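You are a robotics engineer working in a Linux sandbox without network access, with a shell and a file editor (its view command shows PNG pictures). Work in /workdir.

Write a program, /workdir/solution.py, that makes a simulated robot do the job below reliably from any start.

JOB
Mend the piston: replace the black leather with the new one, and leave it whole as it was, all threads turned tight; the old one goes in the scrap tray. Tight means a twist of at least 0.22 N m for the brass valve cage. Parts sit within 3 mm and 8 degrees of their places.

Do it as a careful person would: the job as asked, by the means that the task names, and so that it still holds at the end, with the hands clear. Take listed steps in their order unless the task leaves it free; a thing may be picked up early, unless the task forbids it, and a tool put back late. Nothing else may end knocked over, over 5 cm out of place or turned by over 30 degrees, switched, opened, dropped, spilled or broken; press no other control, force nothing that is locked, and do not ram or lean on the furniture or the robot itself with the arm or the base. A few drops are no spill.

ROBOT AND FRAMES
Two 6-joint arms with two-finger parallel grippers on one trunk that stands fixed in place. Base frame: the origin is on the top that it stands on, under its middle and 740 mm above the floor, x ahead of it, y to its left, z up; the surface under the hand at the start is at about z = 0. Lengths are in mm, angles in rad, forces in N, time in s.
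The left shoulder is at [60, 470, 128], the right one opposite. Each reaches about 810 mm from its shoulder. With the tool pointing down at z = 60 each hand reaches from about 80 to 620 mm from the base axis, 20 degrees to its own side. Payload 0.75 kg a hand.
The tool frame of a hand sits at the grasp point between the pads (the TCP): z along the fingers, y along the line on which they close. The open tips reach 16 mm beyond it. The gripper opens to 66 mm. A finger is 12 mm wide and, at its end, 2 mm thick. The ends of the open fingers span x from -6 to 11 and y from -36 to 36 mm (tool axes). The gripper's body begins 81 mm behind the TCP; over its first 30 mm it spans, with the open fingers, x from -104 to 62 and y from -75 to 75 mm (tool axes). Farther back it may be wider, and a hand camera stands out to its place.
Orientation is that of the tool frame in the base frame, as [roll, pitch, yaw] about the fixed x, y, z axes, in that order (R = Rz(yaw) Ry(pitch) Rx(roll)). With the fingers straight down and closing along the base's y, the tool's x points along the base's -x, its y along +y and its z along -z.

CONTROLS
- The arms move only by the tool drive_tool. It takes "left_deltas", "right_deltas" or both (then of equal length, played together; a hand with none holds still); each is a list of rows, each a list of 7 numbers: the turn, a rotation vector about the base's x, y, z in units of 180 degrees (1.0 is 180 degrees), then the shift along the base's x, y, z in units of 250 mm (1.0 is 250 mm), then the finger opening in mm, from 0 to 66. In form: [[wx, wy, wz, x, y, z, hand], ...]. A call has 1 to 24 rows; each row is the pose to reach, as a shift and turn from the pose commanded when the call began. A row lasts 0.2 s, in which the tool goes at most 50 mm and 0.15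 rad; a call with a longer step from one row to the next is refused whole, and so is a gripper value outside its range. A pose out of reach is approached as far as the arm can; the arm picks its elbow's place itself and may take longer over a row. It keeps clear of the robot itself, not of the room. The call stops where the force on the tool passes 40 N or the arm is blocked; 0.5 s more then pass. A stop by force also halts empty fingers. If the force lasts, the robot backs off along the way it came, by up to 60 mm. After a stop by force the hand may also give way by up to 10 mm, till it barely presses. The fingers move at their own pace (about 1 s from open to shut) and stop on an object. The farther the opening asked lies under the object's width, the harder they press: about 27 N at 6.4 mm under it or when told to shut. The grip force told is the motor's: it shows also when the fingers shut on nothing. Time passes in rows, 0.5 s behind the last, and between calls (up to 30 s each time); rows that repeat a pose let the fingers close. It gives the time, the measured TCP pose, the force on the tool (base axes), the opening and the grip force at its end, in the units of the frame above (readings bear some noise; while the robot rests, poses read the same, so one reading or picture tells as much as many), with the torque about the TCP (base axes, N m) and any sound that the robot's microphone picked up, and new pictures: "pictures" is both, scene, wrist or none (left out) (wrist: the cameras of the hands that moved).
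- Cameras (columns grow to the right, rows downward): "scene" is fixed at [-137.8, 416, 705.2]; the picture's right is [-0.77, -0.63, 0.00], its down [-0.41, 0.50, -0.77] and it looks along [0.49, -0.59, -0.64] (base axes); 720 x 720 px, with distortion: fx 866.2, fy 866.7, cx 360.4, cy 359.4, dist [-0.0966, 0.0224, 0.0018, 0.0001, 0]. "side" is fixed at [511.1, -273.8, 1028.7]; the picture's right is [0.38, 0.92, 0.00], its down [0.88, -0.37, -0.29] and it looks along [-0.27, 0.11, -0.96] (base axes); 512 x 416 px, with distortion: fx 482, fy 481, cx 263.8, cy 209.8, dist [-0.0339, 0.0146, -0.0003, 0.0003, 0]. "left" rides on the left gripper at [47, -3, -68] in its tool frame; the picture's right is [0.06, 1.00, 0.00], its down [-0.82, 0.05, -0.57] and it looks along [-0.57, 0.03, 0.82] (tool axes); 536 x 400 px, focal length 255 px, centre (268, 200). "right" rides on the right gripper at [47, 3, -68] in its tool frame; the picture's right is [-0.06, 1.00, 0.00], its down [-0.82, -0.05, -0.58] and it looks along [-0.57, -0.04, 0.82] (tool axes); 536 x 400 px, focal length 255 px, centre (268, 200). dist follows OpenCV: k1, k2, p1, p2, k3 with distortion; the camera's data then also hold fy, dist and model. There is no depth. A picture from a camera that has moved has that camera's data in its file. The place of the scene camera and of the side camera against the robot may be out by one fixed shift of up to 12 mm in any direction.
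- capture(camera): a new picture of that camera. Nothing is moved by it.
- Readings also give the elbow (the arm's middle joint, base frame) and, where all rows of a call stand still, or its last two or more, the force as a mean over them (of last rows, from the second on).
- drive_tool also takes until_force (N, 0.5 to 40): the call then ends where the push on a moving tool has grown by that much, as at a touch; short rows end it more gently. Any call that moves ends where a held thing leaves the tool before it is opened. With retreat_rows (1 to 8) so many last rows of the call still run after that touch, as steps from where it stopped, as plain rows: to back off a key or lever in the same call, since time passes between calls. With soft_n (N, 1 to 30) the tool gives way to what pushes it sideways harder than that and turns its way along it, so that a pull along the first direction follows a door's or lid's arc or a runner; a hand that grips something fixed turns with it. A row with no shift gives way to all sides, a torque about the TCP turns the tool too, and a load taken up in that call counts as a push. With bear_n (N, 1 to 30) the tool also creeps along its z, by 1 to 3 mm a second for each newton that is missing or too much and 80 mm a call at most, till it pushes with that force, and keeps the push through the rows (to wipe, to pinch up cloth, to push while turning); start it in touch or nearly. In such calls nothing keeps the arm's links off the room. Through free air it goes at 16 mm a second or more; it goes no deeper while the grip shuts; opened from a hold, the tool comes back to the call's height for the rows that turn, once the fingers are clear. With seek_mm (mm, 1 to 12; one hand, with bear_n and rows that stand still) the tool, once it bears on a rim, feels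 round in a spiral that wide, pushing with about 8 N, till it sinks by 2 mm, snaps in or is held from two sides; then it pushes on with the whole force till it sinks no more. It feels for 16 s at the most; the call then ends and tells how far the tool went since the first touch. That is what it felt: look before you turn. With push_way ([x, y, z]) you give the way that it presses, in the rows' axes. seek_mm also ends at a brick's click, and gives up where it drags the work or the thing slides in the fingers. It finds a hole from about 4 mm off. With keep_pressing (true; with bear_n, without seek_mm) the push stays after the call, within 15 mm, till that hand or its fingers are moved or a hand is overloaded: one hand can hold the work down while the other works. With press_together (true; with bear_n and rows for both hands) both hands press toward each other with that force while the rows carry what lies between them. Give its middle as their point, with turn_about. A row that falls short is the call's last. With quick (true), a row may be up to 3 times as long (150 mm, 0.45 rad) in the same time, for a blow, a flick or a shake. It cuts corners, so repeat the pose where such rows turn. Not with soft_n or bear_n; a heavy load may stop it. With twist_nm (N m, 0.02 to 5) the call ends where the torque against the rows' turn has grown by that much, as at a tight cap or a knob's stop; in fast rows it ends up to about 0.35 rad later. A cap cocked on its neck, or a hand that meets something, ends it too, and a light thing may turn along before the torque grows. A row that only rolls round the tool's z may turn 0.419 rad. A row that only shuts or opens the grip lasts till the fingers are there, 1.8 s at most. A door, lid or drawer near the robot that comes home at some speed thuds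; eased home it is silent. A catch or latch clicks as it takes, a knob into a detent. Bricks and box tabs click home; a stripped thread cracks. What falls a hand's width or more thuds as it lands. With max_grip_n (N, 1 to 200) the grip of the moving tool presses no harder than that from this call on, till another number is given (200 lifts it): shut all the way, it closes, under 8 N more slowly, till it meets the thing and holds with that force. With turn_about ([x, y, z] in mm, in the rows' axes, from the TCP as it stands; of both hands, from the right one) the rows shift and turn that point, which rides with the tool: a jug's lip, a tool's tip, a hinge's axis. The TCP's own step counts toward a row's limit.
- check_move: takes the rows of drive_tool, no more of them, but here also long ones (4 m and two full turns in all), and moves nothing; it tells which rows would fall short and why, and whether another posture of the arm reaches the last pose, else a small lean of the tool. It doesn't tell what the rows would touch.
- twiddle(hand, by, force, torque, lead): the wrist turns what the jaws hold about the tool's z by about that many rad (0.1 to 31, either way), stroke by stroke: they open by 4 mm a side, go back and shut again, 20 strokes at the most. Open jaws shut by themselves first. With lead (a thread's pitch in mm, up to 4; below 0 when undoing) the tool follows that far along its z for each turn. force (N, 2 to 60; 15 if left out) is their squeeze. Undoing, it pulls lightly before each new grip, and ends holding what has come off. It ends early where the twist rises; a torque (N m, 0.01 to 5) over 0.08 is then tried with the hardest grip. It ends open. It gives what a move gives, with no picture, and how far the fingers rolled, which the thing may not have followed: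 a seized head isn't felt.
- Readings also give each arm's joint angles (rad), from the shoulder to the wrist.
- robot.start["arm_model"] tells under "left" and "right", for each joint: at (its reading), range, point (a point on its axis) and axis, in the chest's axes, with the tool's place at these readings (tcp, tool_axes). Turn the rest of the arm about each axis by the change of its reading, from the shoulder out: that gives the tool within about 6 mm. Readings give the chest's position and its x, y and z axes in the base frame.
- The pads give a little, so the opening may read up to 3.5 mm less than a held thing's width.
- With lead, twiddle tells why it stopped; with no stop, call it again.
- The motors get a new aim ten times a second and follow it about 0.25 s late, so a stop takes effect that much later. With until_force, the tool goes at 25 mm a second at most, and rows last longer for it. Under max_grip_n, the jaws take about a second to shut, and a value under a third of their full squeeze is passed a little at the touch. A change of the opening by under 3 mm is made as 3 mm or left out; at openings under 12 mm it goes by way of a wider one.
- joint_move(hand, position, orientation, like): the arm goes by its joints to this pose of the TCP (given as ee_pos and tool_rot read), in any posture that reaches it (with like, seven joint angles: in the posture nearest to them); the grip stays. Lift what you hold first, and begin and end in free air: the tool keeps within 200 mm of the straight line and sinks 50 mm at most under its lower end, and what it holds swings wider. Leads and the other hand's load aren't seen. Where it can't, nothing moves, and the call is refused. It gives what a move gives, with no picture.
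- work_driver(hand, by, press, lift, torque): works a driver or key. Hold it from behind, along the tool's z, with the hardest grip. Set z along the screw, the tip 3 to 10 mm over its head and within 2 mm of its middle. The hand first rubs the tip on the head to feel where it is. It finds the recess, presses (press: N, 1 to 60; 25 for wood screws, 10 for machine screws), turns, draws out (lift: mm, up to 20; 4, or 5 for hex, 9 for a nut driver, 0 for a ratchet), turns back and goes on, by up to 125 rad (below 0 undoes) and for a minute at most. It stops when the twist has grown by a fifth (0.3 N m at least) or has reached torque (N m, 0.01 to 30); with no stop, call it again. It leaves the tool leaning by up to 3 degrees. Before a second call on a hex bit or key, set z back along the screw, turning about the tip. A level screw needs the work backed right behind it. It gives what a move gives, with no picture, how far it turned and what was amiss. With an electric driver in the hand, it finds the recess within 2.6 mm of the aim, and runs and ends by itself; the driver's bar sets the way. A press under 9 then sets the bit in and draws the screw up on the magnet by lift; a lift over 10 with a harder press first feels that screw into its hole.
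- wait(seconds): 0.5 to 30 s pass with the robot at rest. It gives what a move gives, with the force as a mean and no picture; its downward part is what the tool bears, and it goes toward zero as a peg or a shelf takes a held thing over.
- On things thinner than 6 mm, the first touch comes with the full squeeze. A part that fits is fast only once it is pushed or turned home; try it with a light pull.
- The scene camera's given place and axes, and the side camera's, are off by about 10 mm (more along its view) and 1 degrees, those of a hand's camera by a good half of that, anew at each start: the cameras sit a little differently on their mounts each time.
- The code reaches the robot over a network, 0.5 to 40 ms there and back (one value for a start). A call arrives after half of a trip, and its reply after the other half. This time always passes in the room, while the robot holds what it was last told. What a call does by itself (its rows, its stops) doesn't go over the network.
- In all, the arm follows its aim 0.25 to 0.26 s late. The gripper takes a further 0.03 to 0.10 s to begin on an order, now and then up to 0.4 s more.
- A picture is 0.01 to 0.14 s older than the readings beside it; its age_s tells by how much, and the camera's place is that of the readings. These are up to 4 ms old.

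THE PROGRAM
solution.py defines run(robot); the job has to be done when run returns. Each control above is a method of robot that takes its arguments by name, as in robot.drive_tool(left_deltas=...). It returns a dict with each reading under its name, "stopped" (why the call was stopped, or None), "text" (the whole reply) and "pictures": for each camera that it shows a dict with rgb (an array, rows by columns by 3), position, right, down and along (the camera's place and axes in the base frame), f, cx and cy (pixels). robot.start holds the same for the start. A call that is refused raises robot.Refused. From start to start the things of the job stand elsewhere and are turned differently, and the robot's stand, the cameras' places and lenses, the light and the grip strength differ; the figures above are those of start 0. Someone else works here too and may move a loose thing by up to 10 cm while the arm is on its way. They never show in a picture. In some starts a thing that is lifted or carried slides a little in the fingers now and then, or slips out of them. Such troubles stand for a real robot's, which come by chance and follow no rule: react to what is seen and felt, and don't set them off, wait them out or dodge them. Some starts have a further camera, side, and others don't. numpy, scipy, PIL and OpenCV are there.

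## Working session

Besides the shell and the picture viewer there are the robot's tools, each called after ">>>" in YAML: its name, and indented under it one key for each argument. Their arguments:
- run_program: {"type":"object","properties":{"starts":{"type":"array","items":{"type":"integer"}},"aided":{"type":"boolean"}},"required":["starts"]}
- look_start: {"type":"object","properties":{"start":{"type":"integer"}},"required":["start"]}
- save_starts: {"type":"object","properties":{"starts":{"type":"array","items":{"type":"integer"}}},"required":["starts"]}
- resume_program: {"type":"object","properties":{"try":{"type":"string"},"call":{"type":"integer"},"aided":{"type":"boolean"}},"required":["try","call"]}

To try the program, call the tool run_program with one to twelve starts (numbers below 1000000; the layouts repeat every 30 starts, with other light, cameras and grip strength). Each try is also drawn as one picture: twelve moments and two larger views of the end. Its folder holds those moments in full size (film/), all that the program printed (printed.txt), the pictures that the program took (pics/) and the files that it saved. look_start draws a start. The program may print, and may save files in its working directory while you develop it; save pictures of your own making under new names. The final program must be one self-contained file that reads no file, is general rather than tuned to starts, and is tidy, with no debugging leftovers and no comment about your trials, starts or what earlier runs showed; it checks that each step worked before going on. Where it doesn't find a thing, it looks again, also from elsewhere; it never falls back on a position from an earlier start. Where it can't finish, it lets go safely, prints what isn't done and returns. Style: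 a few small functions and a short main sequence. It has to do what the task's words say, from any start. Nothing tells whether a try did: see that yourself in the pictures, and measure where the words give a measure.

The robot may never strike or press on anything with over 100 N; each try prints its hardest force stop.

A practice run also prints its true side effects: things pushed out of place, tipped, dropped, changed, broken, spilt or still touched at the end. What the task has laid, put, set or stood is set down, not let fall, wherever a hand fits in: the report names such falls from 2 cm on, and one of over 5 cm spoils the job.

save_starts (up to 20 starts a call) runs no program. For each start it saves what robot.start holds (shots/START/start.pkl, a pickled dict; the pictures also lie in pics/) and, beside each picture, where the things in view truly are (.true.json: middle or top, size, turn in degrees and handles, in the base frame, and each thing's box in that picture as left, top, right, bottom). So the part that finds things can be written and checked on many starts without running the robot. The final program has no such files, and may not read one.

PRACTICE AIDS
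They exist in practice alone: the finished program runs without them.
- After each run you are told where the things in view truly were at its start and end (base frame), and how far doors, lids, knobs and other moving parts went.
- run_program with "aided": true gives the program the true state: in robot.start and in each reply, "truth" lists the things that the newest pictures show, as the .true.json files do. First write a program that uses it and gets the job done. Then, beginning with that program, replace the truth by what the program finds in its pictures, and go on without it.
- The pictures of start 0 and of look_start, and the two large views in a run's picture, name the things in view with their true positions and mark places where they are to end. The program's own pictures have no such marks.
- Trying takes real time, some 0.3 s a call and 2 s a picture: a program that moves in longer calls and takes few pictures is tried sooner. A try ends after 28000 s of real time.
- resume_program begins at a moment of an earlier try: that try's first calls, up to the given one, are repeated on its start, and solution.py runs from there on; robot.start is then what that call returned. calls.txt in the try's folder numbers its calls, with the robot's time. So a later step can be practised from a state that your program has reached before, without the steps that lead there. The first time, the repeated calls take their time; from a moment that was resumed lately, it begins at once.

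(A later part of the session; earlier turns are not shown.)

View /workdir/pics/sheet0.png

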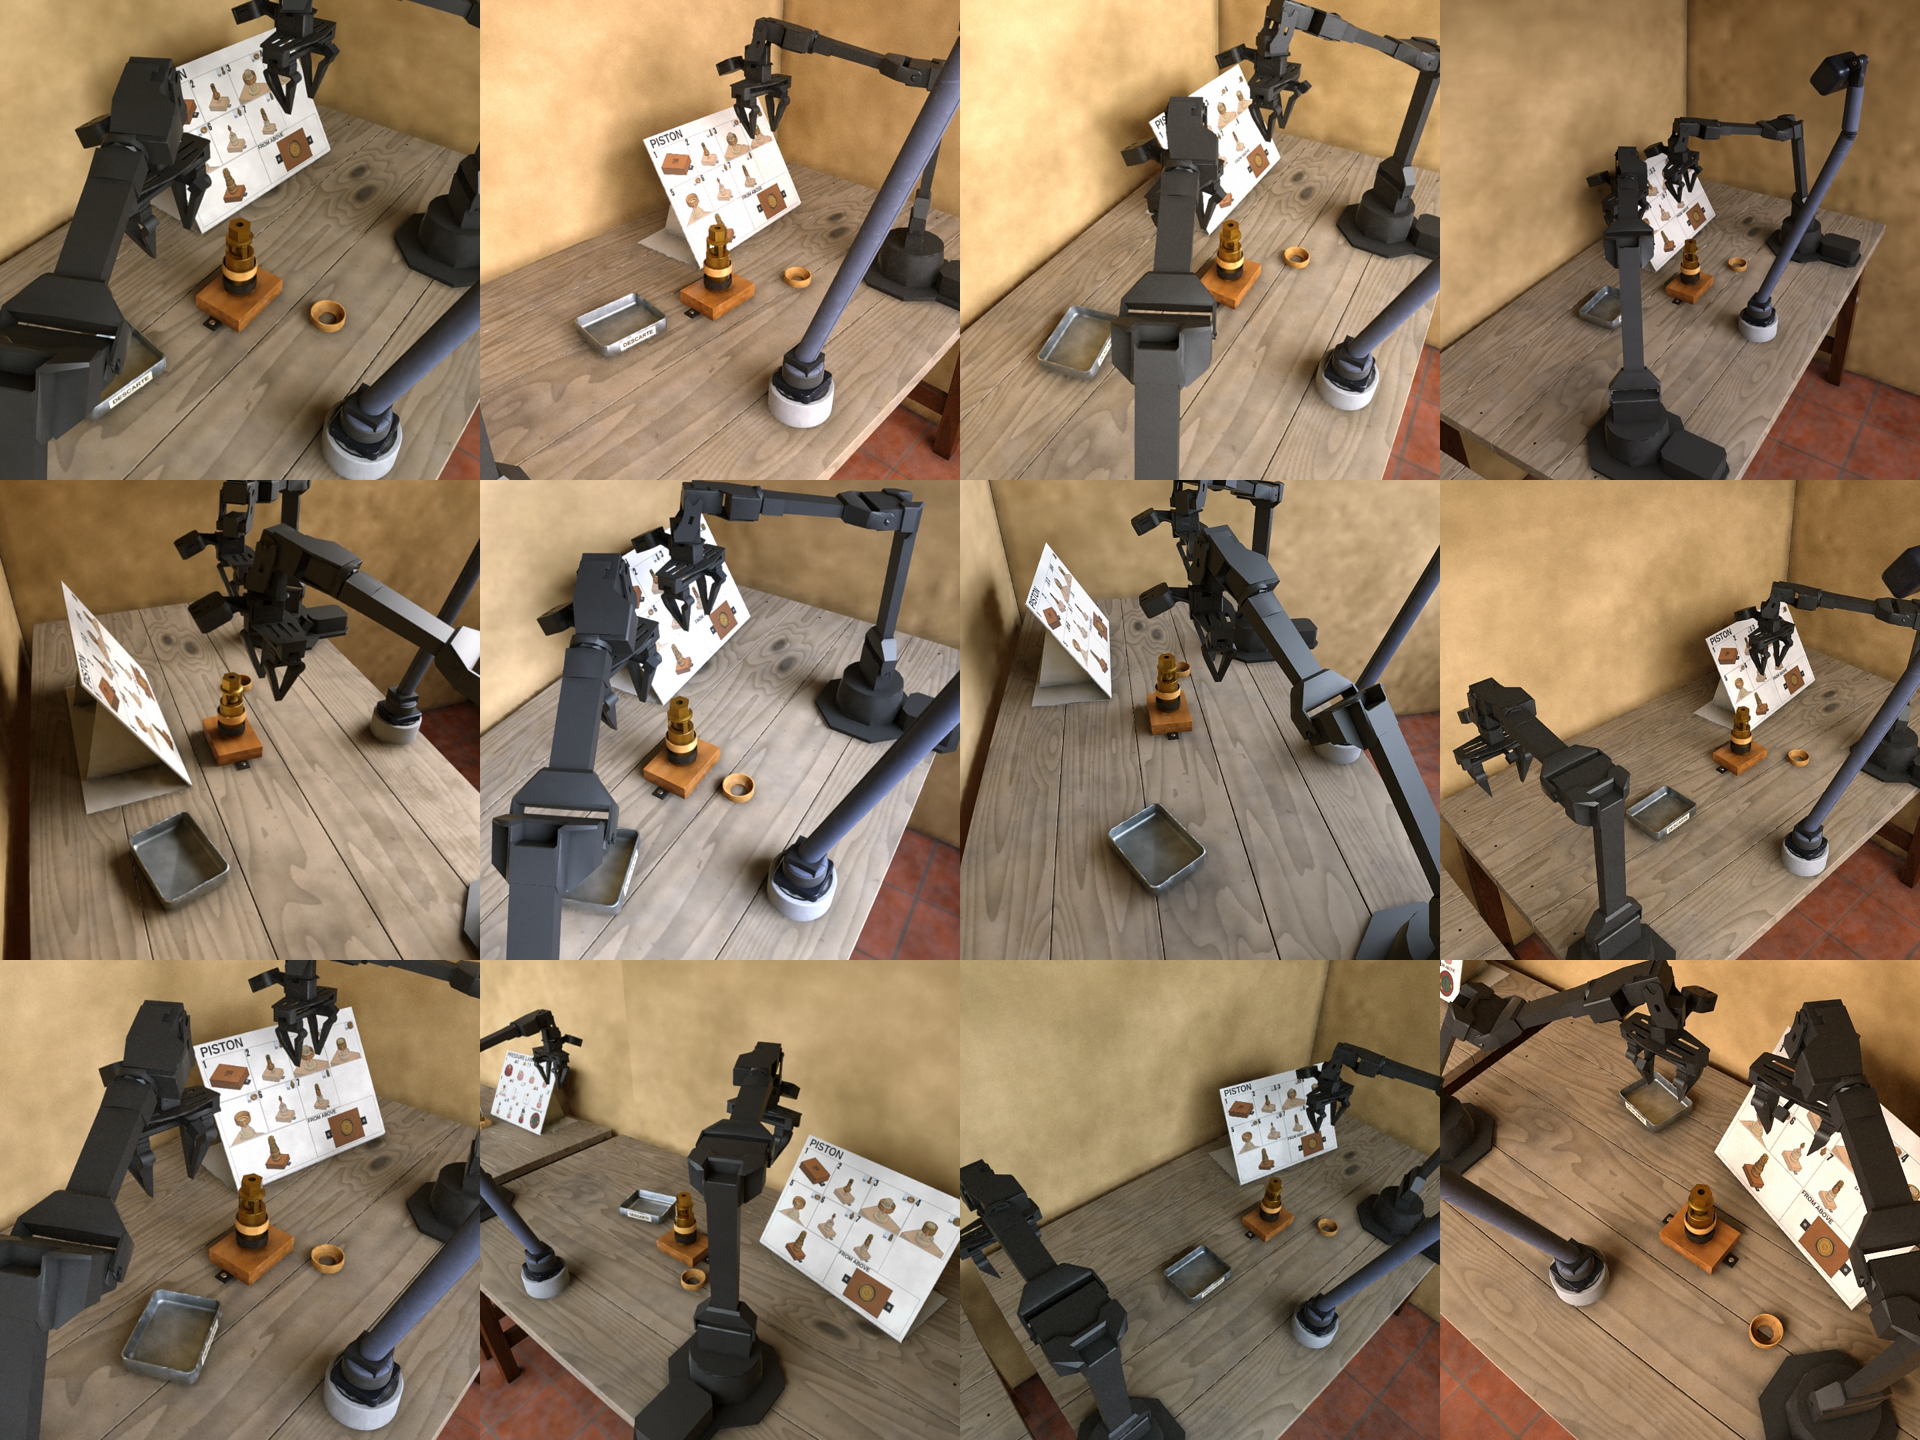

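```bash
cd /workdir; python3 -c "
import json,glob,pickle
for s in range(30):
    th={}
    for f in sorted(glob.glob(f'shots/{s}/pics/*.true.json')):
        for t in json.load(open(f))['things']:
            if 'centre' in t: th[(t['name'],tuple(t['centre']))]=t
    d=pickle.load(open(f'shots/{s}/start.pkl','rb'))
    print('---',s,list(d['pictures']), d['left_ee_pos'],d['right_ee_pos'],d['pictures']['scene']['position'], d['arm_model']['right']['point'][1], d['chest position'])
    for k,t in sorted(th.items()): 
        if s<3 or t['name'] not in('brass poppet','brass spacer ring','piston body') and not (t['name']=='new leather' and t['centre'][2]>40): print('   ',t['name'],t['centre'],t['size'],t['yaw'],t['foot_top_z'])
"
```

```text
--- 0 ['scene', 'right', 'left', 'side'] [285.8, 38.7, 253.9] [307.2, -283.8, 307.6] [-137.8  416.   705.2] [60.0, -470.0, 0.0] [0.1, 0.1, 127.9]
    black leather [295.0, -120.0, 47.0] [56.0, 56.0, 18.0] -90.0 [38.0, 56.0]
    brass poppet [295.0, -120.0, 109.0] [25.0, 25.0, 36.0] -90.0 [91.0, 128.0]
    brass spacer ring [295.0, -120.0, 55.0] [45.0, 45.0, 26.0] -90.0 [42.0, 68.0]
    brass valve cage [295.0, -120.0, 116.0] [45.0, 45.0, 89.0] -90.0 [72.0, 161.0]
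    new leather [154.0, -170.0, 9.0] [56.0, 56.0, 18.0] 58.0 [0.0, 18.0]
    new leather [295.0, -120.0, 77.0] [56.0, 56.0, 18.0] -90.0 [68.0, 86.0]
    piston body [295.0, -120.0, 61.0] [52.0, 52.0, 90.0] -90.0 [16.0, 106.0]
    piston leaflet [536.0, -428.0, 133.0] [420.0, 193.0, 265.0] -95.0 [0.0, 265.0]
    scrap tray [352.0, 121.0, 15.0] [140.0, 110.0, 30.0] -97.0 [0.0, 30.0]
--- 1 ['scene', 'right', 'left', 'side'] [396.4, 469.6, 284.0] [371.5, -332.1, 289.9] [-365.7  570.8  680.3] [60.0, -470.0, 0.0] [0.1, -0.0, 128.0]
    black leather [295.0, -120.0, 47.0] [56.0, 56.0, 18.0] -90.0 [38.0, 56.0]
    brass poppet [295.0, -120.0, 109.0] [25.0, 25.0, 36.0] -90.0 [91.0, 128.0]
    brass spacer ring [295.0, -120.0, 55.0] [45.0, 45.0, 26.0] -90.0 [42.0, 68.0]
    brass valve cage [295.0, -120.0, 116.0] [45.0, 45.0, 89.0] -90.0 [72.0, 161.0]
    new leather [219.0, -283.0, 9.0] [56.0, 56.0, 18.0] -19.0 [0.0, 18.0]
    new leather [295.0, -120.0, 77.0] [56.0, 56.0, 18.0] -90.0 [68.0, 86.0]
    piston body [295.0, -120.0, 61.0] [52.0, 52.0, 90.0] -90.0 [16.0, 106.0]
    piston leaflet [514.0, -372.0, 133.0] [420.0, 193.0, 265.0] -84.0 [0.0, 265.0]
--- 2 ['scene', 'right', 'left', 'side'] [286.6, 28.9, 253.5] [270.6, -227.8, 332.0] [-36.5 528.6 731.2] [60.0, -470.0, 0.0] [-0.0, -0.0, 128.0]
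    black leather [295.0, -120.0, 47.0] [56.0, 56.0, 18.0] -90.0 [38.0, 56.0]
    brass poppet [295.0, -120.0, 109.0] [25.0, 25.0, 36.0] -90.0 [91.0, 128.0]
    brass spacer ring [295.0, -120.0, 55.0] [45.0, 45.0, 26.0] -90.0 [42.0, 68.0]
    brass valve cage [295.0, -120.0, 116.0] [45.0, 45.0, 89.0] -90.0 [72.0, 161.0]
    new leather [199.0, -260.0, 9.0] [56.0, 56.0, 18.0] -61.0 [0.0, 18.0]
    new leather [295.0, -120.0, 77.0] [56.0, 56.0, 18.0] -90.0 [68.0, 86.0]
    piston body [295.0, -120.0, 61.0] [52.0, 52.0, 90.0] -90.0 [16.0, 106.0]
    piston leaflet [510.0, -450.0, 133.0] [420.0, 193.0, 265.0] -90.0 [0.0, 265.0]
    scrap tray [458.0, 167.0, 15.0] [140.0, 110.0, 30.0] -76.0 [0.0, 30.0]
--- 3 ['scene', 'right', 'left', 'side'] [338.6, 98.0, 254.2] [316.9, -154.8, 255.2] [-435.4 1132.4  967.4] [60.0, -470.0, 0.0] [-0.0, 0.2, 128.2]
    black leather [245.0, -70.0, 47.0] [56.0, 56.0, 18.0] -90.0 [38.0, 56.0]
    brass valve cage [245.0, -70.0, 116.0] [45.0, 45.0, 89.0] -90.0 [72.0, 161.0]
    new leather [178.0, -248.0, 9.0] [56.0, 56.0, 18.0] -153.0 [0.0, 18.0]
    piston leaflet [480.0, -298.0, 133.0] [420.0, 193.0, 265.0] -88.0 [0.0, 265.0]
    scrap tray [382.0, 135.0, 15.0] [140.0, 110.0, 30.0] -86.0 [0.0, 30.0]
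--- 4 ['scene', 'right', 'left', 'side'] [339.9, 92.7, 254.8] [298.8, -188.2, 255.7] [576.3 649.4 637.5] [60.0, -470.0, 0.0] [-0.1, 0.0, 128.0]
    black leather [345.0, -70.0, 47.0] [56.0, 56.0, 18.0] -90.0 [38.0, 56.0]
    brass valve cage [345.0, -70.0, 116.0] [45.0, 45.0, 89.0] -90.0 [72.0, 161.0]
    new leather [261.0, -259.0, 9.0] [56.0, 56.0, 18.0] 66.0 [0.0, 18.0]
    piston leaflet [557.0, -179.0, 133.0] [420.0, 193.0, 265.0] -88.0 [0.0, 265.0]
    scrap tray [515.0, 182.0, 15.0] [140.0, 110.0, 30.0] -75.0 [0.0, 30.0]
--- 5 ['scene', 'right', 'left', 'side'] [287.8, 16.5, 253.6] [341.5, -240.8, 255.5] [-131.3  429.3  739.8] [60.0, -470.0, 0.0] [-0.0, -0.1, 128.2]
    black leather [295.0, -120.0, 47.0] [56.0, 56.0, 18.0] -90.0 [38.0, 56.0]
    brass valve cage [295.0, -120.0, 116.0] [45.0, 45.0, 89.0] -90.0 [72.0, 161.0]
    new leather [179.0, -126.0, 9.0] [56.0, 56.0, 18.0] 20.0 [0.0, 18.0]
    piston leaflet [538.0, -455.0, 133.0] [420.0, 193.0, 265.0] -87.0 [0.0, 265.0]
    scrap tray [284.0, 135.0, 15.0] [140.0, 110.0, 30.0] -67.0 [0.0, 30.0]
--- 6 ['scene', 'right', 'left', 'side'] [287.5, 15.4, 253.8] [282.1, -213.2, 312.8] [441.5 647.8 647.8] [60.0, -470.0, 0.0] [-0.1, 0.2, 128.1]
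    black leather [345.0, -170.0, 47.0] [56.0, 56.0, 18.0] -90.0 [38.0, 56.0]
    brass valve cage [345.0, -170.0, 116.0] [45.0, 45.0, 89.0] -90.0 [72.0, 161.0]
    new leather [291.0, -354.0, 9.0] [56.0, 56.0, 18.0] 145.0 [0.0, 18.0]
    piston leaflet [568.0, -472.0, 133.0] [420.0, 193.0, 265.0] -91.0 [0.0, 265.0]
    scrap tray [415.0, 193.0, 15.0] [140.0, 110.0, 30.0] -61.0 [0.0, 30.0]
--- 7 ['scene', 'right', 'left', 'side'] [396.1, 469.6, 250.0] [349.3, -270.9, 255.2] [-469.4  805.2  951.1] [60.0, -470.0, 0.0] [0.2, -0.0, 128.0]
    black leather [345.0, -170.0, 47.0] [56.0, 56.0, 18.0] -90.0 [38.0, 56.0]
    brass valve cage [345.0, -170.0, 116.0] [45.0, 45.0, 89.0] -90.0 [72.0, 161.0]
    new leather [230.0, -282.0, 9.0] [56.0, 56.0, 18.0] -48.0 [0.0, 18.0]
    piston leaflet [531.0, -459.0, 133.0] [420.0, 193.0, 265.0] -82.0 [0.0, 265.0]
    scrap tray [318.0, 138.0, 15.0] [140.0, 110.0, 30.0] -87.0 [0.0, 30.0]
--- 8 ['scene', 'right', 'left', 'side'] [286.0, 36.1, 254.2] [374.0, -361.6, 278.2] [-175.4  425.4  648.3] [60.0, -470.0, 0.0] [0.0, -0.0, 128.0]
    black leather [295.0, -120.0, 47.0] [56.0, 56.0, 18.0] -90.0 [38.0, 56.0]
    brass valve cage [295.0, -120.0, 116.0] [45.0, 45.0, 89.0] -90.0 [72.0, 161.0]
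    new leather [185.0, -190.0, 9.0] [56.0, 56.0, 18.0] 29.0 [0.0, 18.0]
    piston leaflet [473.0, -464.0, 133.0] [420.0, 193.0, 265.0] -103.0 [0.0, 265.0]
    scrap tray [259.0, 97.0, 15.0] [140.0, 110.0, 30.0] -63.0 [0.0, 30.0]
--- 9 ['scene', 'right', 'left', 'side'] [396.8, 469.7, 297.1] [344.7, -335.7, 301.5] [-335.8 -761.9  682.6] [60.0, -470.0, 0.0] [0.1, 0.0, 128.0]
    black leather [295.0, -170.0, 47.0] [56.0, 56.0, 18.0] -90.0 [38.0, 56.0]
    brass valve cage [295.0, -170.0, 116.0] [45.0, 45.0, 89.0] -90.0 [72.0, 161.0]
    new leather [212.0, -264.0, 9.0] [56.0, 56.0, 18.0] -126.0 [0.0, 18.0]
    piston leaflet [474.0, -529.0, 133.0] [420.0, 193.0, 265.0] -104.0 [0.0, 265.0]
--- 10 ['scene', 'right', 'left', 'side'] [396.1, 471.0, 251.0] [304.6, -363.2, 256.7] [-184.8  539.6  865.2] [60.0, -470.0, 0.0] [-0.0, -0.1, 127.9]
    black leather [295.0, -170.0, 47.0] [56.0, 56.0, 18.0] -90.0 [38.0, 56.0]
    brass valve cage [295.0, -170.0, 116.0] [45.0, 45.0, 89.0] -90.0 [72.0, 161.0]
    new leather [168.0, -284.0, 9.0] [56.0, 56.0, 18.0] -121.0 [0.0, 18.0]
    piston leaflet [515.0, -451.0, 133.0] [420.0, 193.0, 265.0] -101.0 [0.0, 265.0]
--- 11 ['scene', 'right', 'left', 'side'] [287.2, 28.4, 253.9] [280.7, -215.2, 292.5] [-191.7 -396.5  866.7] [60.0, -470.0, 0.0] [0.0, -0.0, 127.9]
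    black leather [195.0, -120.0, 47.0] [56.0, 56.0, 18.0] -90.0 [38.0, 56.0]
    brass valve cage [195.0, -120.0, 116.0] [45.0, 45.0, 89.0] -90.0 [72.0, 161.0]
    new leather [117.0, -317.0, 9.0] [56.0, 56.0, 18.0] 80.0 [0.0, 18.0]
    piston leaflet [402.0, -250.0, 133.0] [420.0, 193.0, 265.0] -110.0 [0.0, 265.0]
    scrap tray [413.0, 164.0, 15.0] [140.0, 110.0, 30.0] -103.0 [0.0, 30.0]
--- 12 ['scene', 'right', 'left', 'side'] [285.0, 41.6, 254.3] [326.3, -348.0, 295.9] [-49.2 518.9 748.1] [60.0, -470.0, 0.0] [0.2, -0.1, 127.9]
    black leather [295.0, -170.0, 47.0] [56.0, 56.0, 18.0] -90.0 [38.0, 56.0]
    brass valve cage [295.0, -170.0, 116.0] [45.0, 45.0, 89.0] -90.0 [72.0, 161.0]
    new leather [159.0, -136.0, 9.0] [56.0, 56.0, 18.0] -168.0 [0.0, 18.0]
    piston leaflet [453.0, -508.0, 133.0] [420.0, 193.0, 265.0] -100.0 [0.0, 265.0]
    scrap tray [453.0, 180.0, 15.0] [140.0, 110.0, 30.0] -82.0 [0.0, 30.0]
--- 13 ['scene', 'right', 'left', 'side'] [300.3, 470.5, 325.1] [288.9, -302.8, 331.0] [-245.1 -478.7  821.8] [60.0, -470.0, 0.0] [0.1, -0.0, 128.0]
    black leather [245.0, -170.0, 47.0] [56.0, 56.0, 18.0] -90.0 [38.0, 56.0]
    brass valve cage [245.0, -170.0, 116.0] [45.0, 45.0, 89.0] -90.0 [72.0, 161.0]
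    new leather [285.0, -344.0, 9.0] [56.0, 56.0, 18.0] -177.0 [0.0, 18.0]
    piston leaflet [470.0, -342.0, 133.0] [420.0, 193.0, 265.0] -95.0 [0.0, 265.0]
--- 14 ['scene', 'right', 'left', 'side'] [396.1, 469.5, 249.8] [330.7, -255.4, 255.8] [  8.9 681.5 785.1] [60.0, -470.0, 0.0] [-0.0, -0.0, 128.1]
    black leather [345.0, -170.0, 47.0] [56.0, 56.0, 18.0] -90.0 [38.0, 56.0]
    brass valve cage [345.0, -170.0, 116.0] [45.0, 45.0, 89.0] -90.0 [72.0, 161.0]
    new leather [268.0, -276.0, 9.0] [56.0, 56.0, 18.0] -164.0 [0.0, 18.0]
    piston leaflet [589.0, -472.0, 133.0] [420.0, 193.0, 265.0] -93.0 [0.0, 265.0]
--- 15 ['scene', 'right', 'left', 'side'] [326.0, 135.3, 254.6] [315.5, -157.8, 254.9] [-74.8  12.5 633.8] [60.0, -470.0, 0.0] [-0.1, 0.1, 128.2]
    black leather [345.0, -70.0, 47.0] [56.0, 56.0, 18.0] -90.0 [38.0, 56.0]
    brass valve cage [345.0, -70.0, 116.0] [45.0, 45.0, 89.0] -90.0 [72.0, 161.0]
    new leather [229.0, -88.0, 9.0] [56.0, 56.0, 18.0] -111.0 [0.0, 18.0]
    piston leaflet [557.0, -225.0, 133.0] [420.0, 193.0, 265.0] -101.0 [0.0, 265.0]
    scrap tray [518.0, 280.0, 15.0] [140.0, 110.0, 30.0] -81.0 [0.0, 30.0]
--- 16 ['scene', 'right', 'left', 'side'] [286.6, 33.9, 254.1] [278.7, -216.5, 322.2] [-206.7  351.3  657.1] [60.0, -470.0, 0.0] [-0.1, 0.0, 128.1]
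    black leather [345.0, -120.0, 47.0] [56.0, 56.0, 18.0] -90.0 [38.0, 56.0]
    brass valve cage [345.0, -120.0, 116.0] [45.0, 45.0, 89.0] -90.0 [72.0, 161.0]
    new leather [214.0, -221.0, 9.0] [56.0, 56.0, 18.0] -137.0 [0.0, 18.0]
    piston leaflet [574.0, -241.0, 133.0] [420.0, 193.0, 265.0] -78.0 [0.0, 265.0]
    scrap tray [370.0, 125.0, 15.0] [140.0, 110.0, 30.0] -130.0 [0.0, 30.0]
--- 17 ['scene', 'right', 'left', 'side'] [288.1, 17.1, 253.8] [331.1, -254.6, 256.1] [ -83.5 -560.   821.9] [60.0, -470.0, 0.0] [-0.1, -0.0, 128.0]
    black leather [295.0, -120.0, 47.0] [56.0, 56.0, 18.0] -90.0 [38.0, 56.0]
    brass valve cage [295.0, -120.0, 116.0] [45.0, 45.0, 89.0] -90.0 [72.0, 161.0]
    new leather [183.0, -126.0, 9.0] [56.0, 56.0, 18.0] 102.0 [0.0, 18.0]
    piston leaflet [489.0, -310.0, 133.0] [420.0, 193.0, 265.0] -90.0 [0.0, 265.0]
    scrap tray [298.0, 78.0, 15.0] [140.0, 110.0, 30.0] -87.0 [0.0, 30.0]
--- 18 ['scene', 'right', 'left', 'side'] [284.7, 40.9, 253.5] [339.2, -244.1, 256.0] [ 650.2 -718.6  806.2] [60.0, -470.0, 0.0] [0.2, 0.0, 128.0]
    black leather [345.0, -120.0, 47.0] [56.0, 56.0, 18.0] -90.0 [38.0, 56.0]
    brass valve cage [345.0, -120.0, 116.0] [45.0, 45.0, 89.0] -90.0 [72.0, 161.0]
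    new leather [182.0, -177.0, 9.0] [56.0, 56.0, 18.0] 89.0 [0.0, 18.0]
    piston leaflet [587.0, -363.0, 133.0] [420.0, 193.0, 265.0] -92.0 [0.0, 265.0]
    scrap tray [528.0, 84.0, 15.0] [140.0, 110.0, 30.0] -89.0 [0.0, 30.0]
--- 19 ['scene', 'right', 'left', 'side'] [288.3, 17.9, 254.1] [283.6, -211.4, 316.8] [-612.1  848.  1080.4] [60.0, -470.0, 0.0] [-0.0, -0.1, 128.0]
    black leather [345.0, -170.0, 47.0] [56.0, 56.0, 18.0] -90.0 [38.0, 56.0]
    brass valve cage [345.0, -170.0, 116.0] [45.0, 45.0, 89.0] -90.0 [72.0, 161.0]
    new leather [369.0, -343.0, 9.0] [56.0, 56.0, 18.0] 142.0 [0.0, 18.0]
    piston leaflet [557.0, -364.0, 133.0] [420.0, 193.0, 265.0] -95.0 [0.0, 265.0]
    scrap tray [345.0, 134.0, 15.0] [140.0, 110.0, 30.0] -63.0 [0.0, 30.0]
--- 20 ['scene', 'right', 'left', 'side'] [396.5, 471.0, 286.1] [373.7, -344.6, 291.9] [ 149.1  500.9 1019.5] [60.0, -470.0, 0.0] [-0.0, 0.1, 128.2]
    black leather [245.0, -170.0, 47.0] [56.0, 56.0, 18.0] -90.0 [38.0, 56.0]
    brass valve cage [245.0, -170.0, 116.0] [45.0, 45.0, 89.0] -90.0 [72.0, 161.0]
    new leather [211.0, -376.0, 9.0] [56.0, 56.0, 18.0] -48.0 [0.0, 18.0]
    piston leaflet [410.0, -546.0, 133.0] [420.0, 193.0, 265.0] -78.0 [0.0, 265.0]
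    scrap tray [456.0, 147.0, 15.0] [140.0, 110.0, 30.0] -108.0 [0.0, 30.0]
--- 21 ['scene', 'right', 'left', 'side'] [286.7, 29.1, 253.8] [348.5, -229.9, 255.5] [-186.8  431.2  642.4] [60.0, -470.0, 0.0] [-0.0, 0.1, 127.8]
    black leather [295.0, -120.0, 47.0] [56.0, 56.0, 18.0] -90.0 [38.0, 56.0]
    brass valve cage [295.0, -120.0, 116.0] [45.0, 45.0, 89.0] -90.0 [72.0, 161.0]
    new leather [205.0, -279.0, 9.0] [56.0, 56.0, 18.0] -55.0 [0.0, 18.0]
    piston leaflet [526.0, -355.0, 133.0] [420.0, 193.0, 265.0] -83.0 [0.0, 265.0]
    scrap tray [346.0, 104.0, 15.0] [140.0, 110.0, 30.0] -125.0 [0.0, 30.0]
--- 22 ['scene', 'right', 'left', 'side'] [341.8, 86.3, 253.8] [334.4, -250.6, 277.9] [-198.6  382.9  668.5] [60.0, -470.0, 0.0] [0.0, 0.0, 128.0]
    black leather [345.0, -120.0, 47.0] [56.0, 56.0, 18.0] -90.0 [38.0, 56.0]
    brass valve cage [345.0, -120.0, 116.0] [45.0, 45.0, 89.0] -90.0 [72.0, 161.0]
    new leather [170.0, -180.0, 9.0] [56.0, 56.0, 18.0] 57.0 [0.0, 18.0]
    piston leaflet [573.0, -239.0, 133.0] [420.0, 193.0, 265.0] -80.0 [0.0, 265.0]
    scrap tray [557.0, 138.0, 15.0] [140.0, 110.0, 30.0] -51.0 [0.0, 30.0]
--- 23 ['scene', 'right', 'left', 'side'] [348.5, 53.4, 254.5] [297.8, -189.4, 255.6] [ 57.3 512.9 691.1] [60.0, -470.0, 0.0] [0.1, 0.1, 128.1]
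    black leather [295.0, -120.0, 47.0] [56.0, 56.0, 18.0] -90.0 [38.0, 56.0]
    brass valve cage [295.0, -120.0, 116.0] [45.0, 45.0, 89.0] -90.0 [72.0, 161.0]
    new leather [220.0, -213.0, 9.0] [56.0, 56.0, 18.0] 144.0 [0.0, 18.0]
    piston leaflet [485.0, -416.0, 133.0] [420.0, 193.0, 265.0] -109.0 [0.0, 265.0]
    scrap tray [478.0, 80.0, 15.0] [140.0, 110.0, 30.0] -126.0 [0.0, 30.0]
--- 24 ['scene', 'right', 'left', 'side'] [286.5, 33.8, 254.3] [276.3, -220.9, 321.4] [-327.   526.7  912.8] [60.0, -470.0, 0.0] [0.1, 0.0, 128.1]
    black leather [345.0, -170.0, 47.0] [56.0, 56.0, 18.0] -90.0 [38.0, 56.0]
    brass valve cage [345.0, -170.0, 116.0] [45.0, 45.0, 89.0] -90.0 [72.0, 161.0]
    new leather [339.0, -349.0, 9.0] [56.0, 56.0, 18.0] 169.0 [0.0, 18.0]
    piston leaflet [530.0, -468.0, 133.0] [420.0, 193.0, 265.0] -94.0 [0.0, 265.0]
    scrap tray [374.0, 33.0, 15.0] [140.0, 110.0, 30.0] -104.0 [0.0, 30.0]
--- 25 ['scene', 'right', 'left', 'side'] [396.6, 469.8, 250.3] [371.2, -279.6, 255.6] [-346.5  407.8  827.9] [60.0, -470.0, 0.0] [0.2, 0.0, 128.0]
    black leather [345.0, -170.0, 47.0] [56.0, 56.0, 18.0] -90.0 [38.0, 56.0]
    brass valve cage [345.0, -170.0, 116.0] [45.0, 45.0, 89.0] -90.0 [72.0, 161.0]
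    new leather [256.0, -451.0, 9.0] [56.0, 56.0, 18.0] 100.0 [0.0, 18.0]
    piston leaflet [574.0, -379.0, 133.0] [420.0, 193.0, 265.0] -81.0 [0.0, 265.0]
    scrap tray [311.0, 205.0, 15.0] [140.0, 110.0, 30.0] -95.0 [0.0, 30.0]
--- 26 ['scene', 'right', 'left', 'side'] [286.7, 33.0, 254.1] [346.2, -233.4, 255.3] [-202.   405.1  659.6] [60.0, -470.0, 0.0] [-0.0, -0.1, 128.0]
    black leather [295.0, -120.0, 47.0] [56.0, 56.0, 18.0] -90.0 [38.0, 56.0]
    brass valve cage [295.0, -120.0, 116.0] [45.0, 45.0, 89.0] -90.0 [72.0, 161.0]
    new leather [277.0, -255.0, 9.0] [56.0, 56.0, 18.0] -115.0 [0.0, 18.0]
    piston leaflet [531.0, -258.0, 133.0] [420.0, 193.0, 265.0] -88.0 [0.0, 265.0]
    scrap tray [306.0, 136.0, 15.0] [140.0, 110.0, 30.0] -88.0 [0.0, 30.0]
--- 27 ['scene', 'right', 'left', 'side'] [397.2, 470.4, 301.4] [283.8, -210.3, 306.5] [-215.3  527.7  797.3] [60.0, -470.0, 0.0] [-0.0, 0.2, 128.1]
    black leather [345.0, -170.0, 47.0] [56.0, 56.0, 18.0] -90.0 [38.0, 56.0]
    brass valve cage [345.0, -170.0, 116.0] [45.0, 45.0, 89.0] -90.0 [72.0, 161.0]
    new leather [345.0, -352.0, 9.0] [56.0, 56.0, 18.0] 142.0 [0.0, 18.0]
    piston leaflet [526.0, -462.0, 133.0] [420.0, 193.0, 265.0] -95.0 [0.0, 265.0]
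    scrap tray [436.0, 145.0, 15.0] [140.0, 110.0, 30.0] -112.0 [0.0, 30.0]
--- 28 ['scene', 'right', 'left', 'side'] [396.3, 470.7, 251.5] [348.4, -348.8, 256.4] [-224.6  691.8  675.4] [60.0, -470.0, 0.0] [0.1, 0.1, 128.0]
    black leather [245.0, -170.0, 47.0] [56.0, 56.0, 18.0] -90.0 [38.0, 56.0]
    brass valve cage [245.0, -170.0, 116.0] [45.0, 45.0, 89.0] -90.0 [72.0, 161.0]
    new leather [337.0, -74.0, 9.0] [56.0, 56.0, 18.0] -11.0 [0.0, 18.0]
    piston leaflet [502.0, -356.0, 133.0] [420.0, 193.0, 265.0] -89.0 [0.0, 265.0]
--- 29 ['scene', 'right', 'left', 'side'] [287.6, 26.1, 253.9] [283.9, -210.3, 316.7] [-169.8  214.5  837.4] [60.0, -470.0, 0.0] [0.1, -0.1, 128.0]
    black leather [295.0, -120.0, 47.0] [56.0, 56.0, 18.0] -90.0 [38.0, 56.0]
    brass valve cage [295.0, -120.0, 116.0] [45.0, 45.0, 89.0] -90.0 [72.0, 161.0]
    new leather [205.0, -347.0, 9.0] [56.0, 56.0, 18.0] -54.0 [0.0, 18.0]
    piston leaflet [490.0, -392.0, 133.0] [420.0, 193.0, 265.0] -91.0 [0.0, 265.0]
    scrap tray [297.0, 80.0, 15.0] [140.0, 110.0, 30.0] -123.0 [0.0, 30.0]
```

View /workdir/pics/sheet1.png

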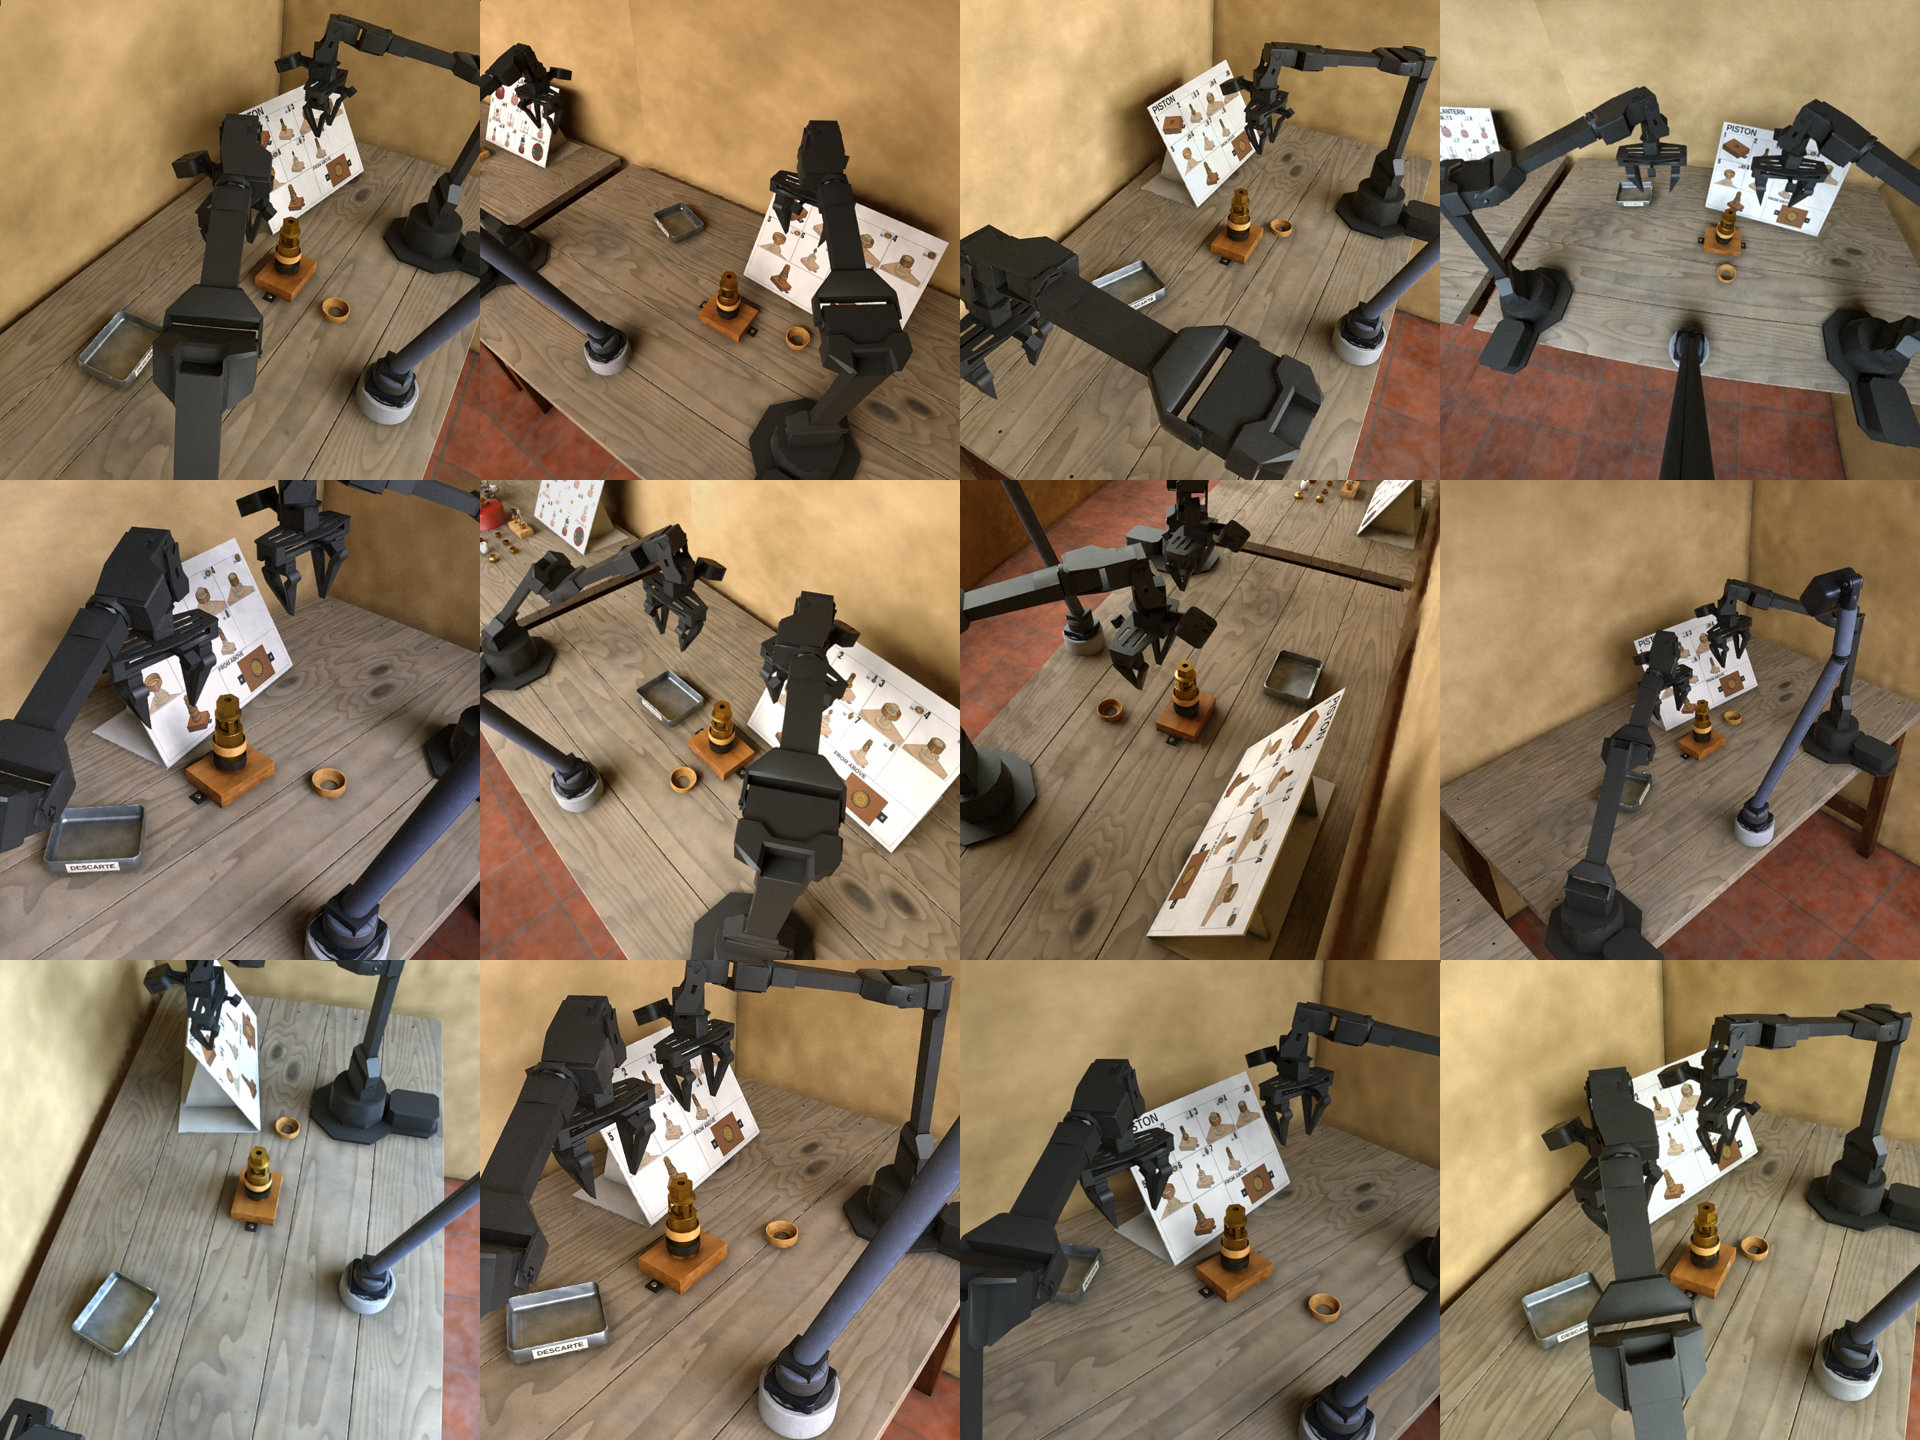

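```bash
cd /workdir; python3 -c "
from PIL import Image
a=Image.open('shots/21/pics/000_scene.png').crop((220,290,520,520)).resize((1200,920),Image.LANCZOS)
a.save('pics/z1.png')
a=Image.open('shots/8/pics/000_scene.png').crop((280,60,600,350)).resize((1280,1160),Image.LANCZOS)
a.save('pics/z2.png')
"
```

```text
(no output)
```

View /workdir/pics/z1.png

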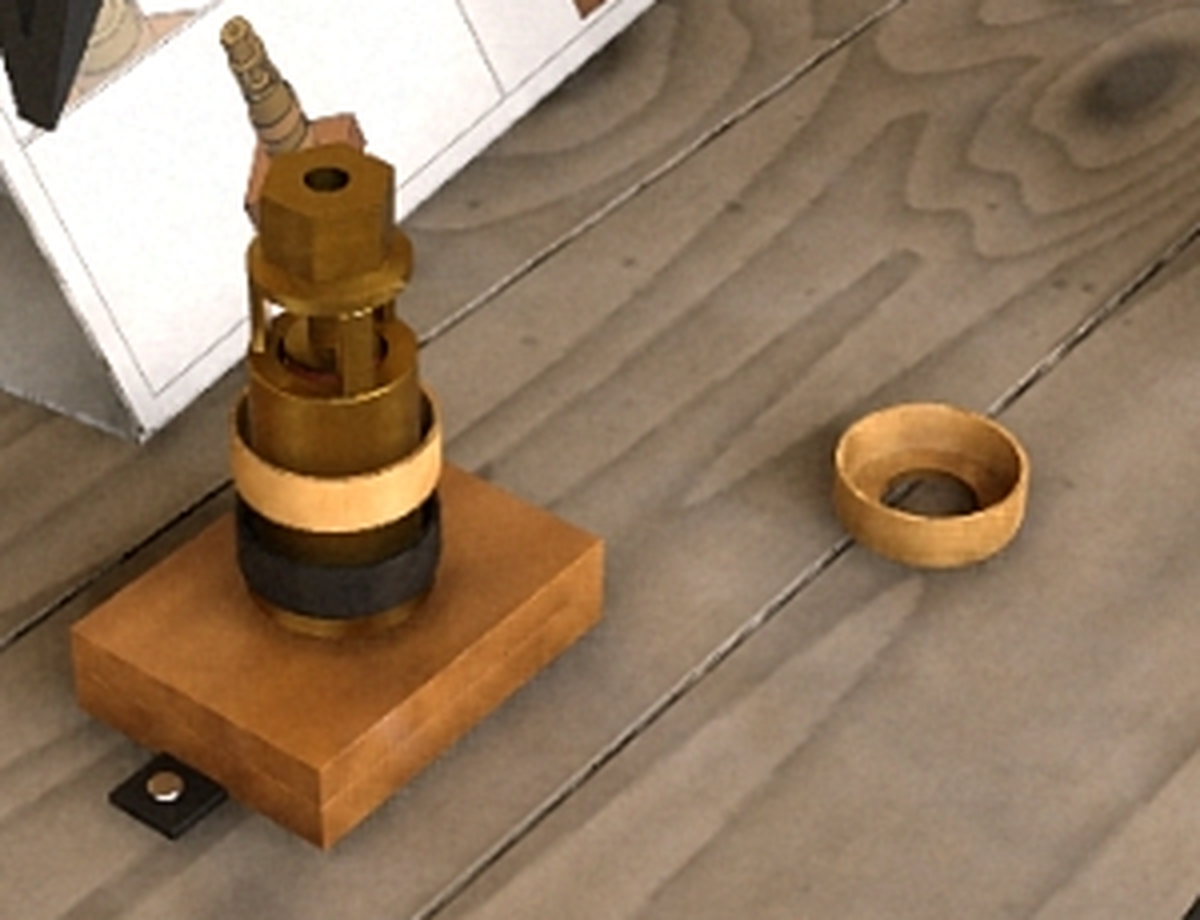

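View /workdir/pics/z2.png

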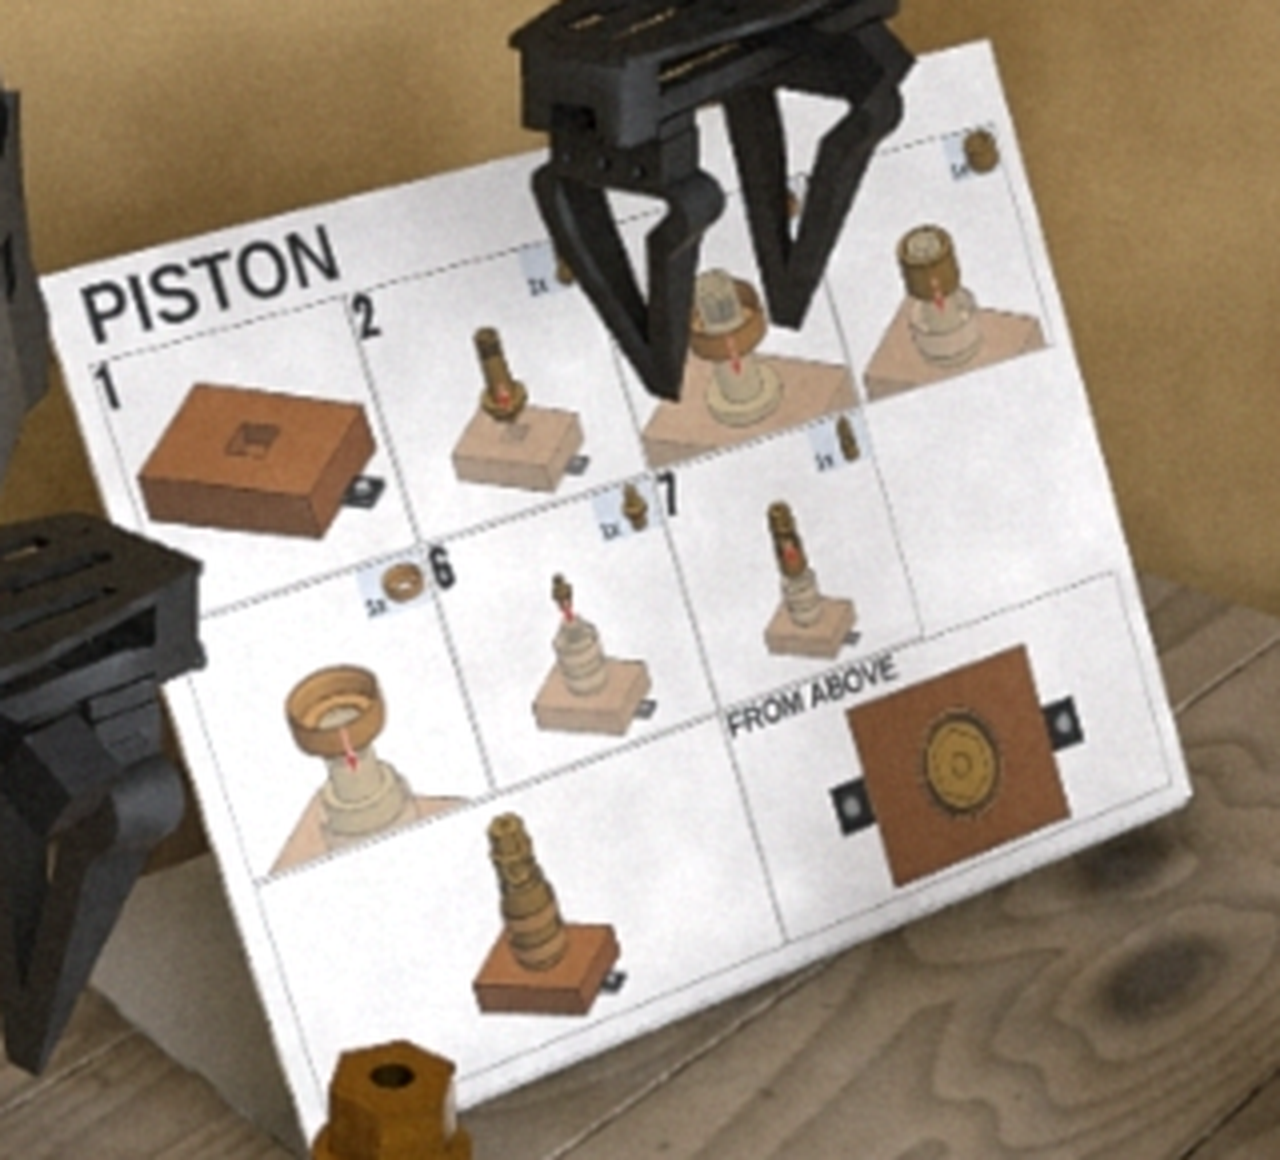

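```bash
mkdir -p /workdir/dev; cd /workdir; cat > dev/lib0.py <<'EOF'
import numpy as np, cv2, pickle, json, os, time
from scipy.spatial.transform import Rotation as Rot
np.set_printoptions(precision=2, suppress=True, linewidth=200)
DOWN = np.diag([-1.,1.,-1.])
def Rz(a): return Rot.from_rotvec([0,0,a]).as_matrix()
def Ry(a): return Rot.from_rotvec([0,a,0]).as_matrix()
def Rx(a): return Rot.from_rotvec([a,0,0]).as_matrix()
LOG=[]
class Arm:
    def __init__(s, robot, hand):
        s.r=robot; s.h=hand; s.grip=66.; s.take(robot.start)
        s.grip = 66. if s.last[hand+'_finger_force']<3 else 0.
    def take(s, rep):
        s.last=rep
        s.p=np.array(rep[s.h+'_ee_pos'],float)
        s.R=Rot.from_euler('xyz',rep[s.h+'_tool_rot']).as_matrix()
        s.F=np.array(rep[s.h+'_contact_force']); s.T=np.array(rep[s.h+'_torque']); s.w=rep[s.h+'_grip_width']
        s.q=np.array(rep[s.h+'_joint angles'])
        return rep
    def show(s,tag=''):
        e=Rot.from_matrix(s.R@DOWN.T).as_euler('zyx',degrees=True)
        print(tag,'t=%.1f'%s.last['time_s'],'p',s.p,'yaw,py,rx',e,'F',s.F,'T',s.T,'w',s.w,'ff',s.last[s.h+'_finger_force'],'stop',s.last['stopped'])
    def delta(s,dp=(0,0,0),rv=(0,0,0),grip=None,step=30,hold=0,n=None,**kw):
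        dp=np.array(dp,float); rv=np.array(rv,float)
        if grip is not None: s.grip=grip
        if n is None: n=int(max(1,np.ceil(np.linalg.norm(dp)/step),np.ceil(np.linalg.norm(rv)/0.14)))
        rows=[[*(rv*(i+1)/n/np.pi),*(dp*(i+1)/n/250),s.grip] for i in range(n)]
        rows+= [rows[-1]]*hold
        rows=[[float(x) for x in r] for r in rows]
        kw.setdefault('pictures','none')
        return s.take(s.r.drive_tool(**{s.h+'_deltas':rows},**kw))
    def goto(s,p,R=None,it=2,**kw):
        for i in range(it):
            rv=np.zeros(3) if R is None else Rot.from_matrix(R@s.R.T).as_rotvec()
            dp=np.array(p)-s.p
            if i and np.linalg.norm(dp)<0.5 and np.linalg.norm(rv)<0.005: break
            s.delta(dp,rv,**kw)
    def snap(s,tag,cam=None):
        rep=s.r.capture(camera=cam or s.h)
        pic=rep['pictures'][cam or s.h]
        LOG.append(dict(tag=tag,cam=cam or s.h,pic=pic,p=s.p.copy(),R=s.R.copy(),w=s.w,q=s.q.copy(),truth=rep.get('truth')))
        pickle.dump(LOG,open('log.pkl','wb'))
        return rep
def things(rep):
    t=rep['truth']
    return t['things'] if isinstance(t,dict) else t
EOF
cat > dev/e1.py <<'EOF'
def run(robot):
    print(os.getcwd(), os.listdir('.'))
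    print(robot.start['truth'])
    a=Arm(robot,'right'); a.show('start')
    P=np.array([t['centre'] for t in things(robot.start) if t['name']=='piston body'][0])
    for z in (300,240,200,180):
        tgt=np.array([P[0],P[1],z])
        for i in range(3):
            a.goto(tgt,DOWN,it=1); a.show('z%d'%z)
        rep=a.snap('z%d'%z)
    print(rep.keys()); print(rep['text'])
    print(a.last['text'])
    a.goto([P[0],P[1],210],DOWN)
    for yaw in (-90,-45,45,90,0):
        a.goto([P[0],P[1],210],Rz(np.radians(yaw))@DOWN,it=3); a.show('yaw%d'%yaw); print(a.q)
        a.snap('yaw%d'%yaw)
    for g in (50,30,0,66):
        a.delta(grip=g); a.show('g'); a.snap('g%d'%g)
    for d in (1,1,1,1,1,-1,-1,-1,-1,-1):
        a.delta([d,0,0]); a.show('dx')
    for d in (1,1,1,1,1,-1,-1,-1,-1,-1):
        a.delta([0,d,0]); a.show('dy')
    for d in (1,1,1,1,1,-1,-1,-1,-1,-1):
        a.delta([0,0,d]); a.show('dz')
EOF
cat dev/lib0.py dev/e1.py > solution.py
```

```text
(no output)
```

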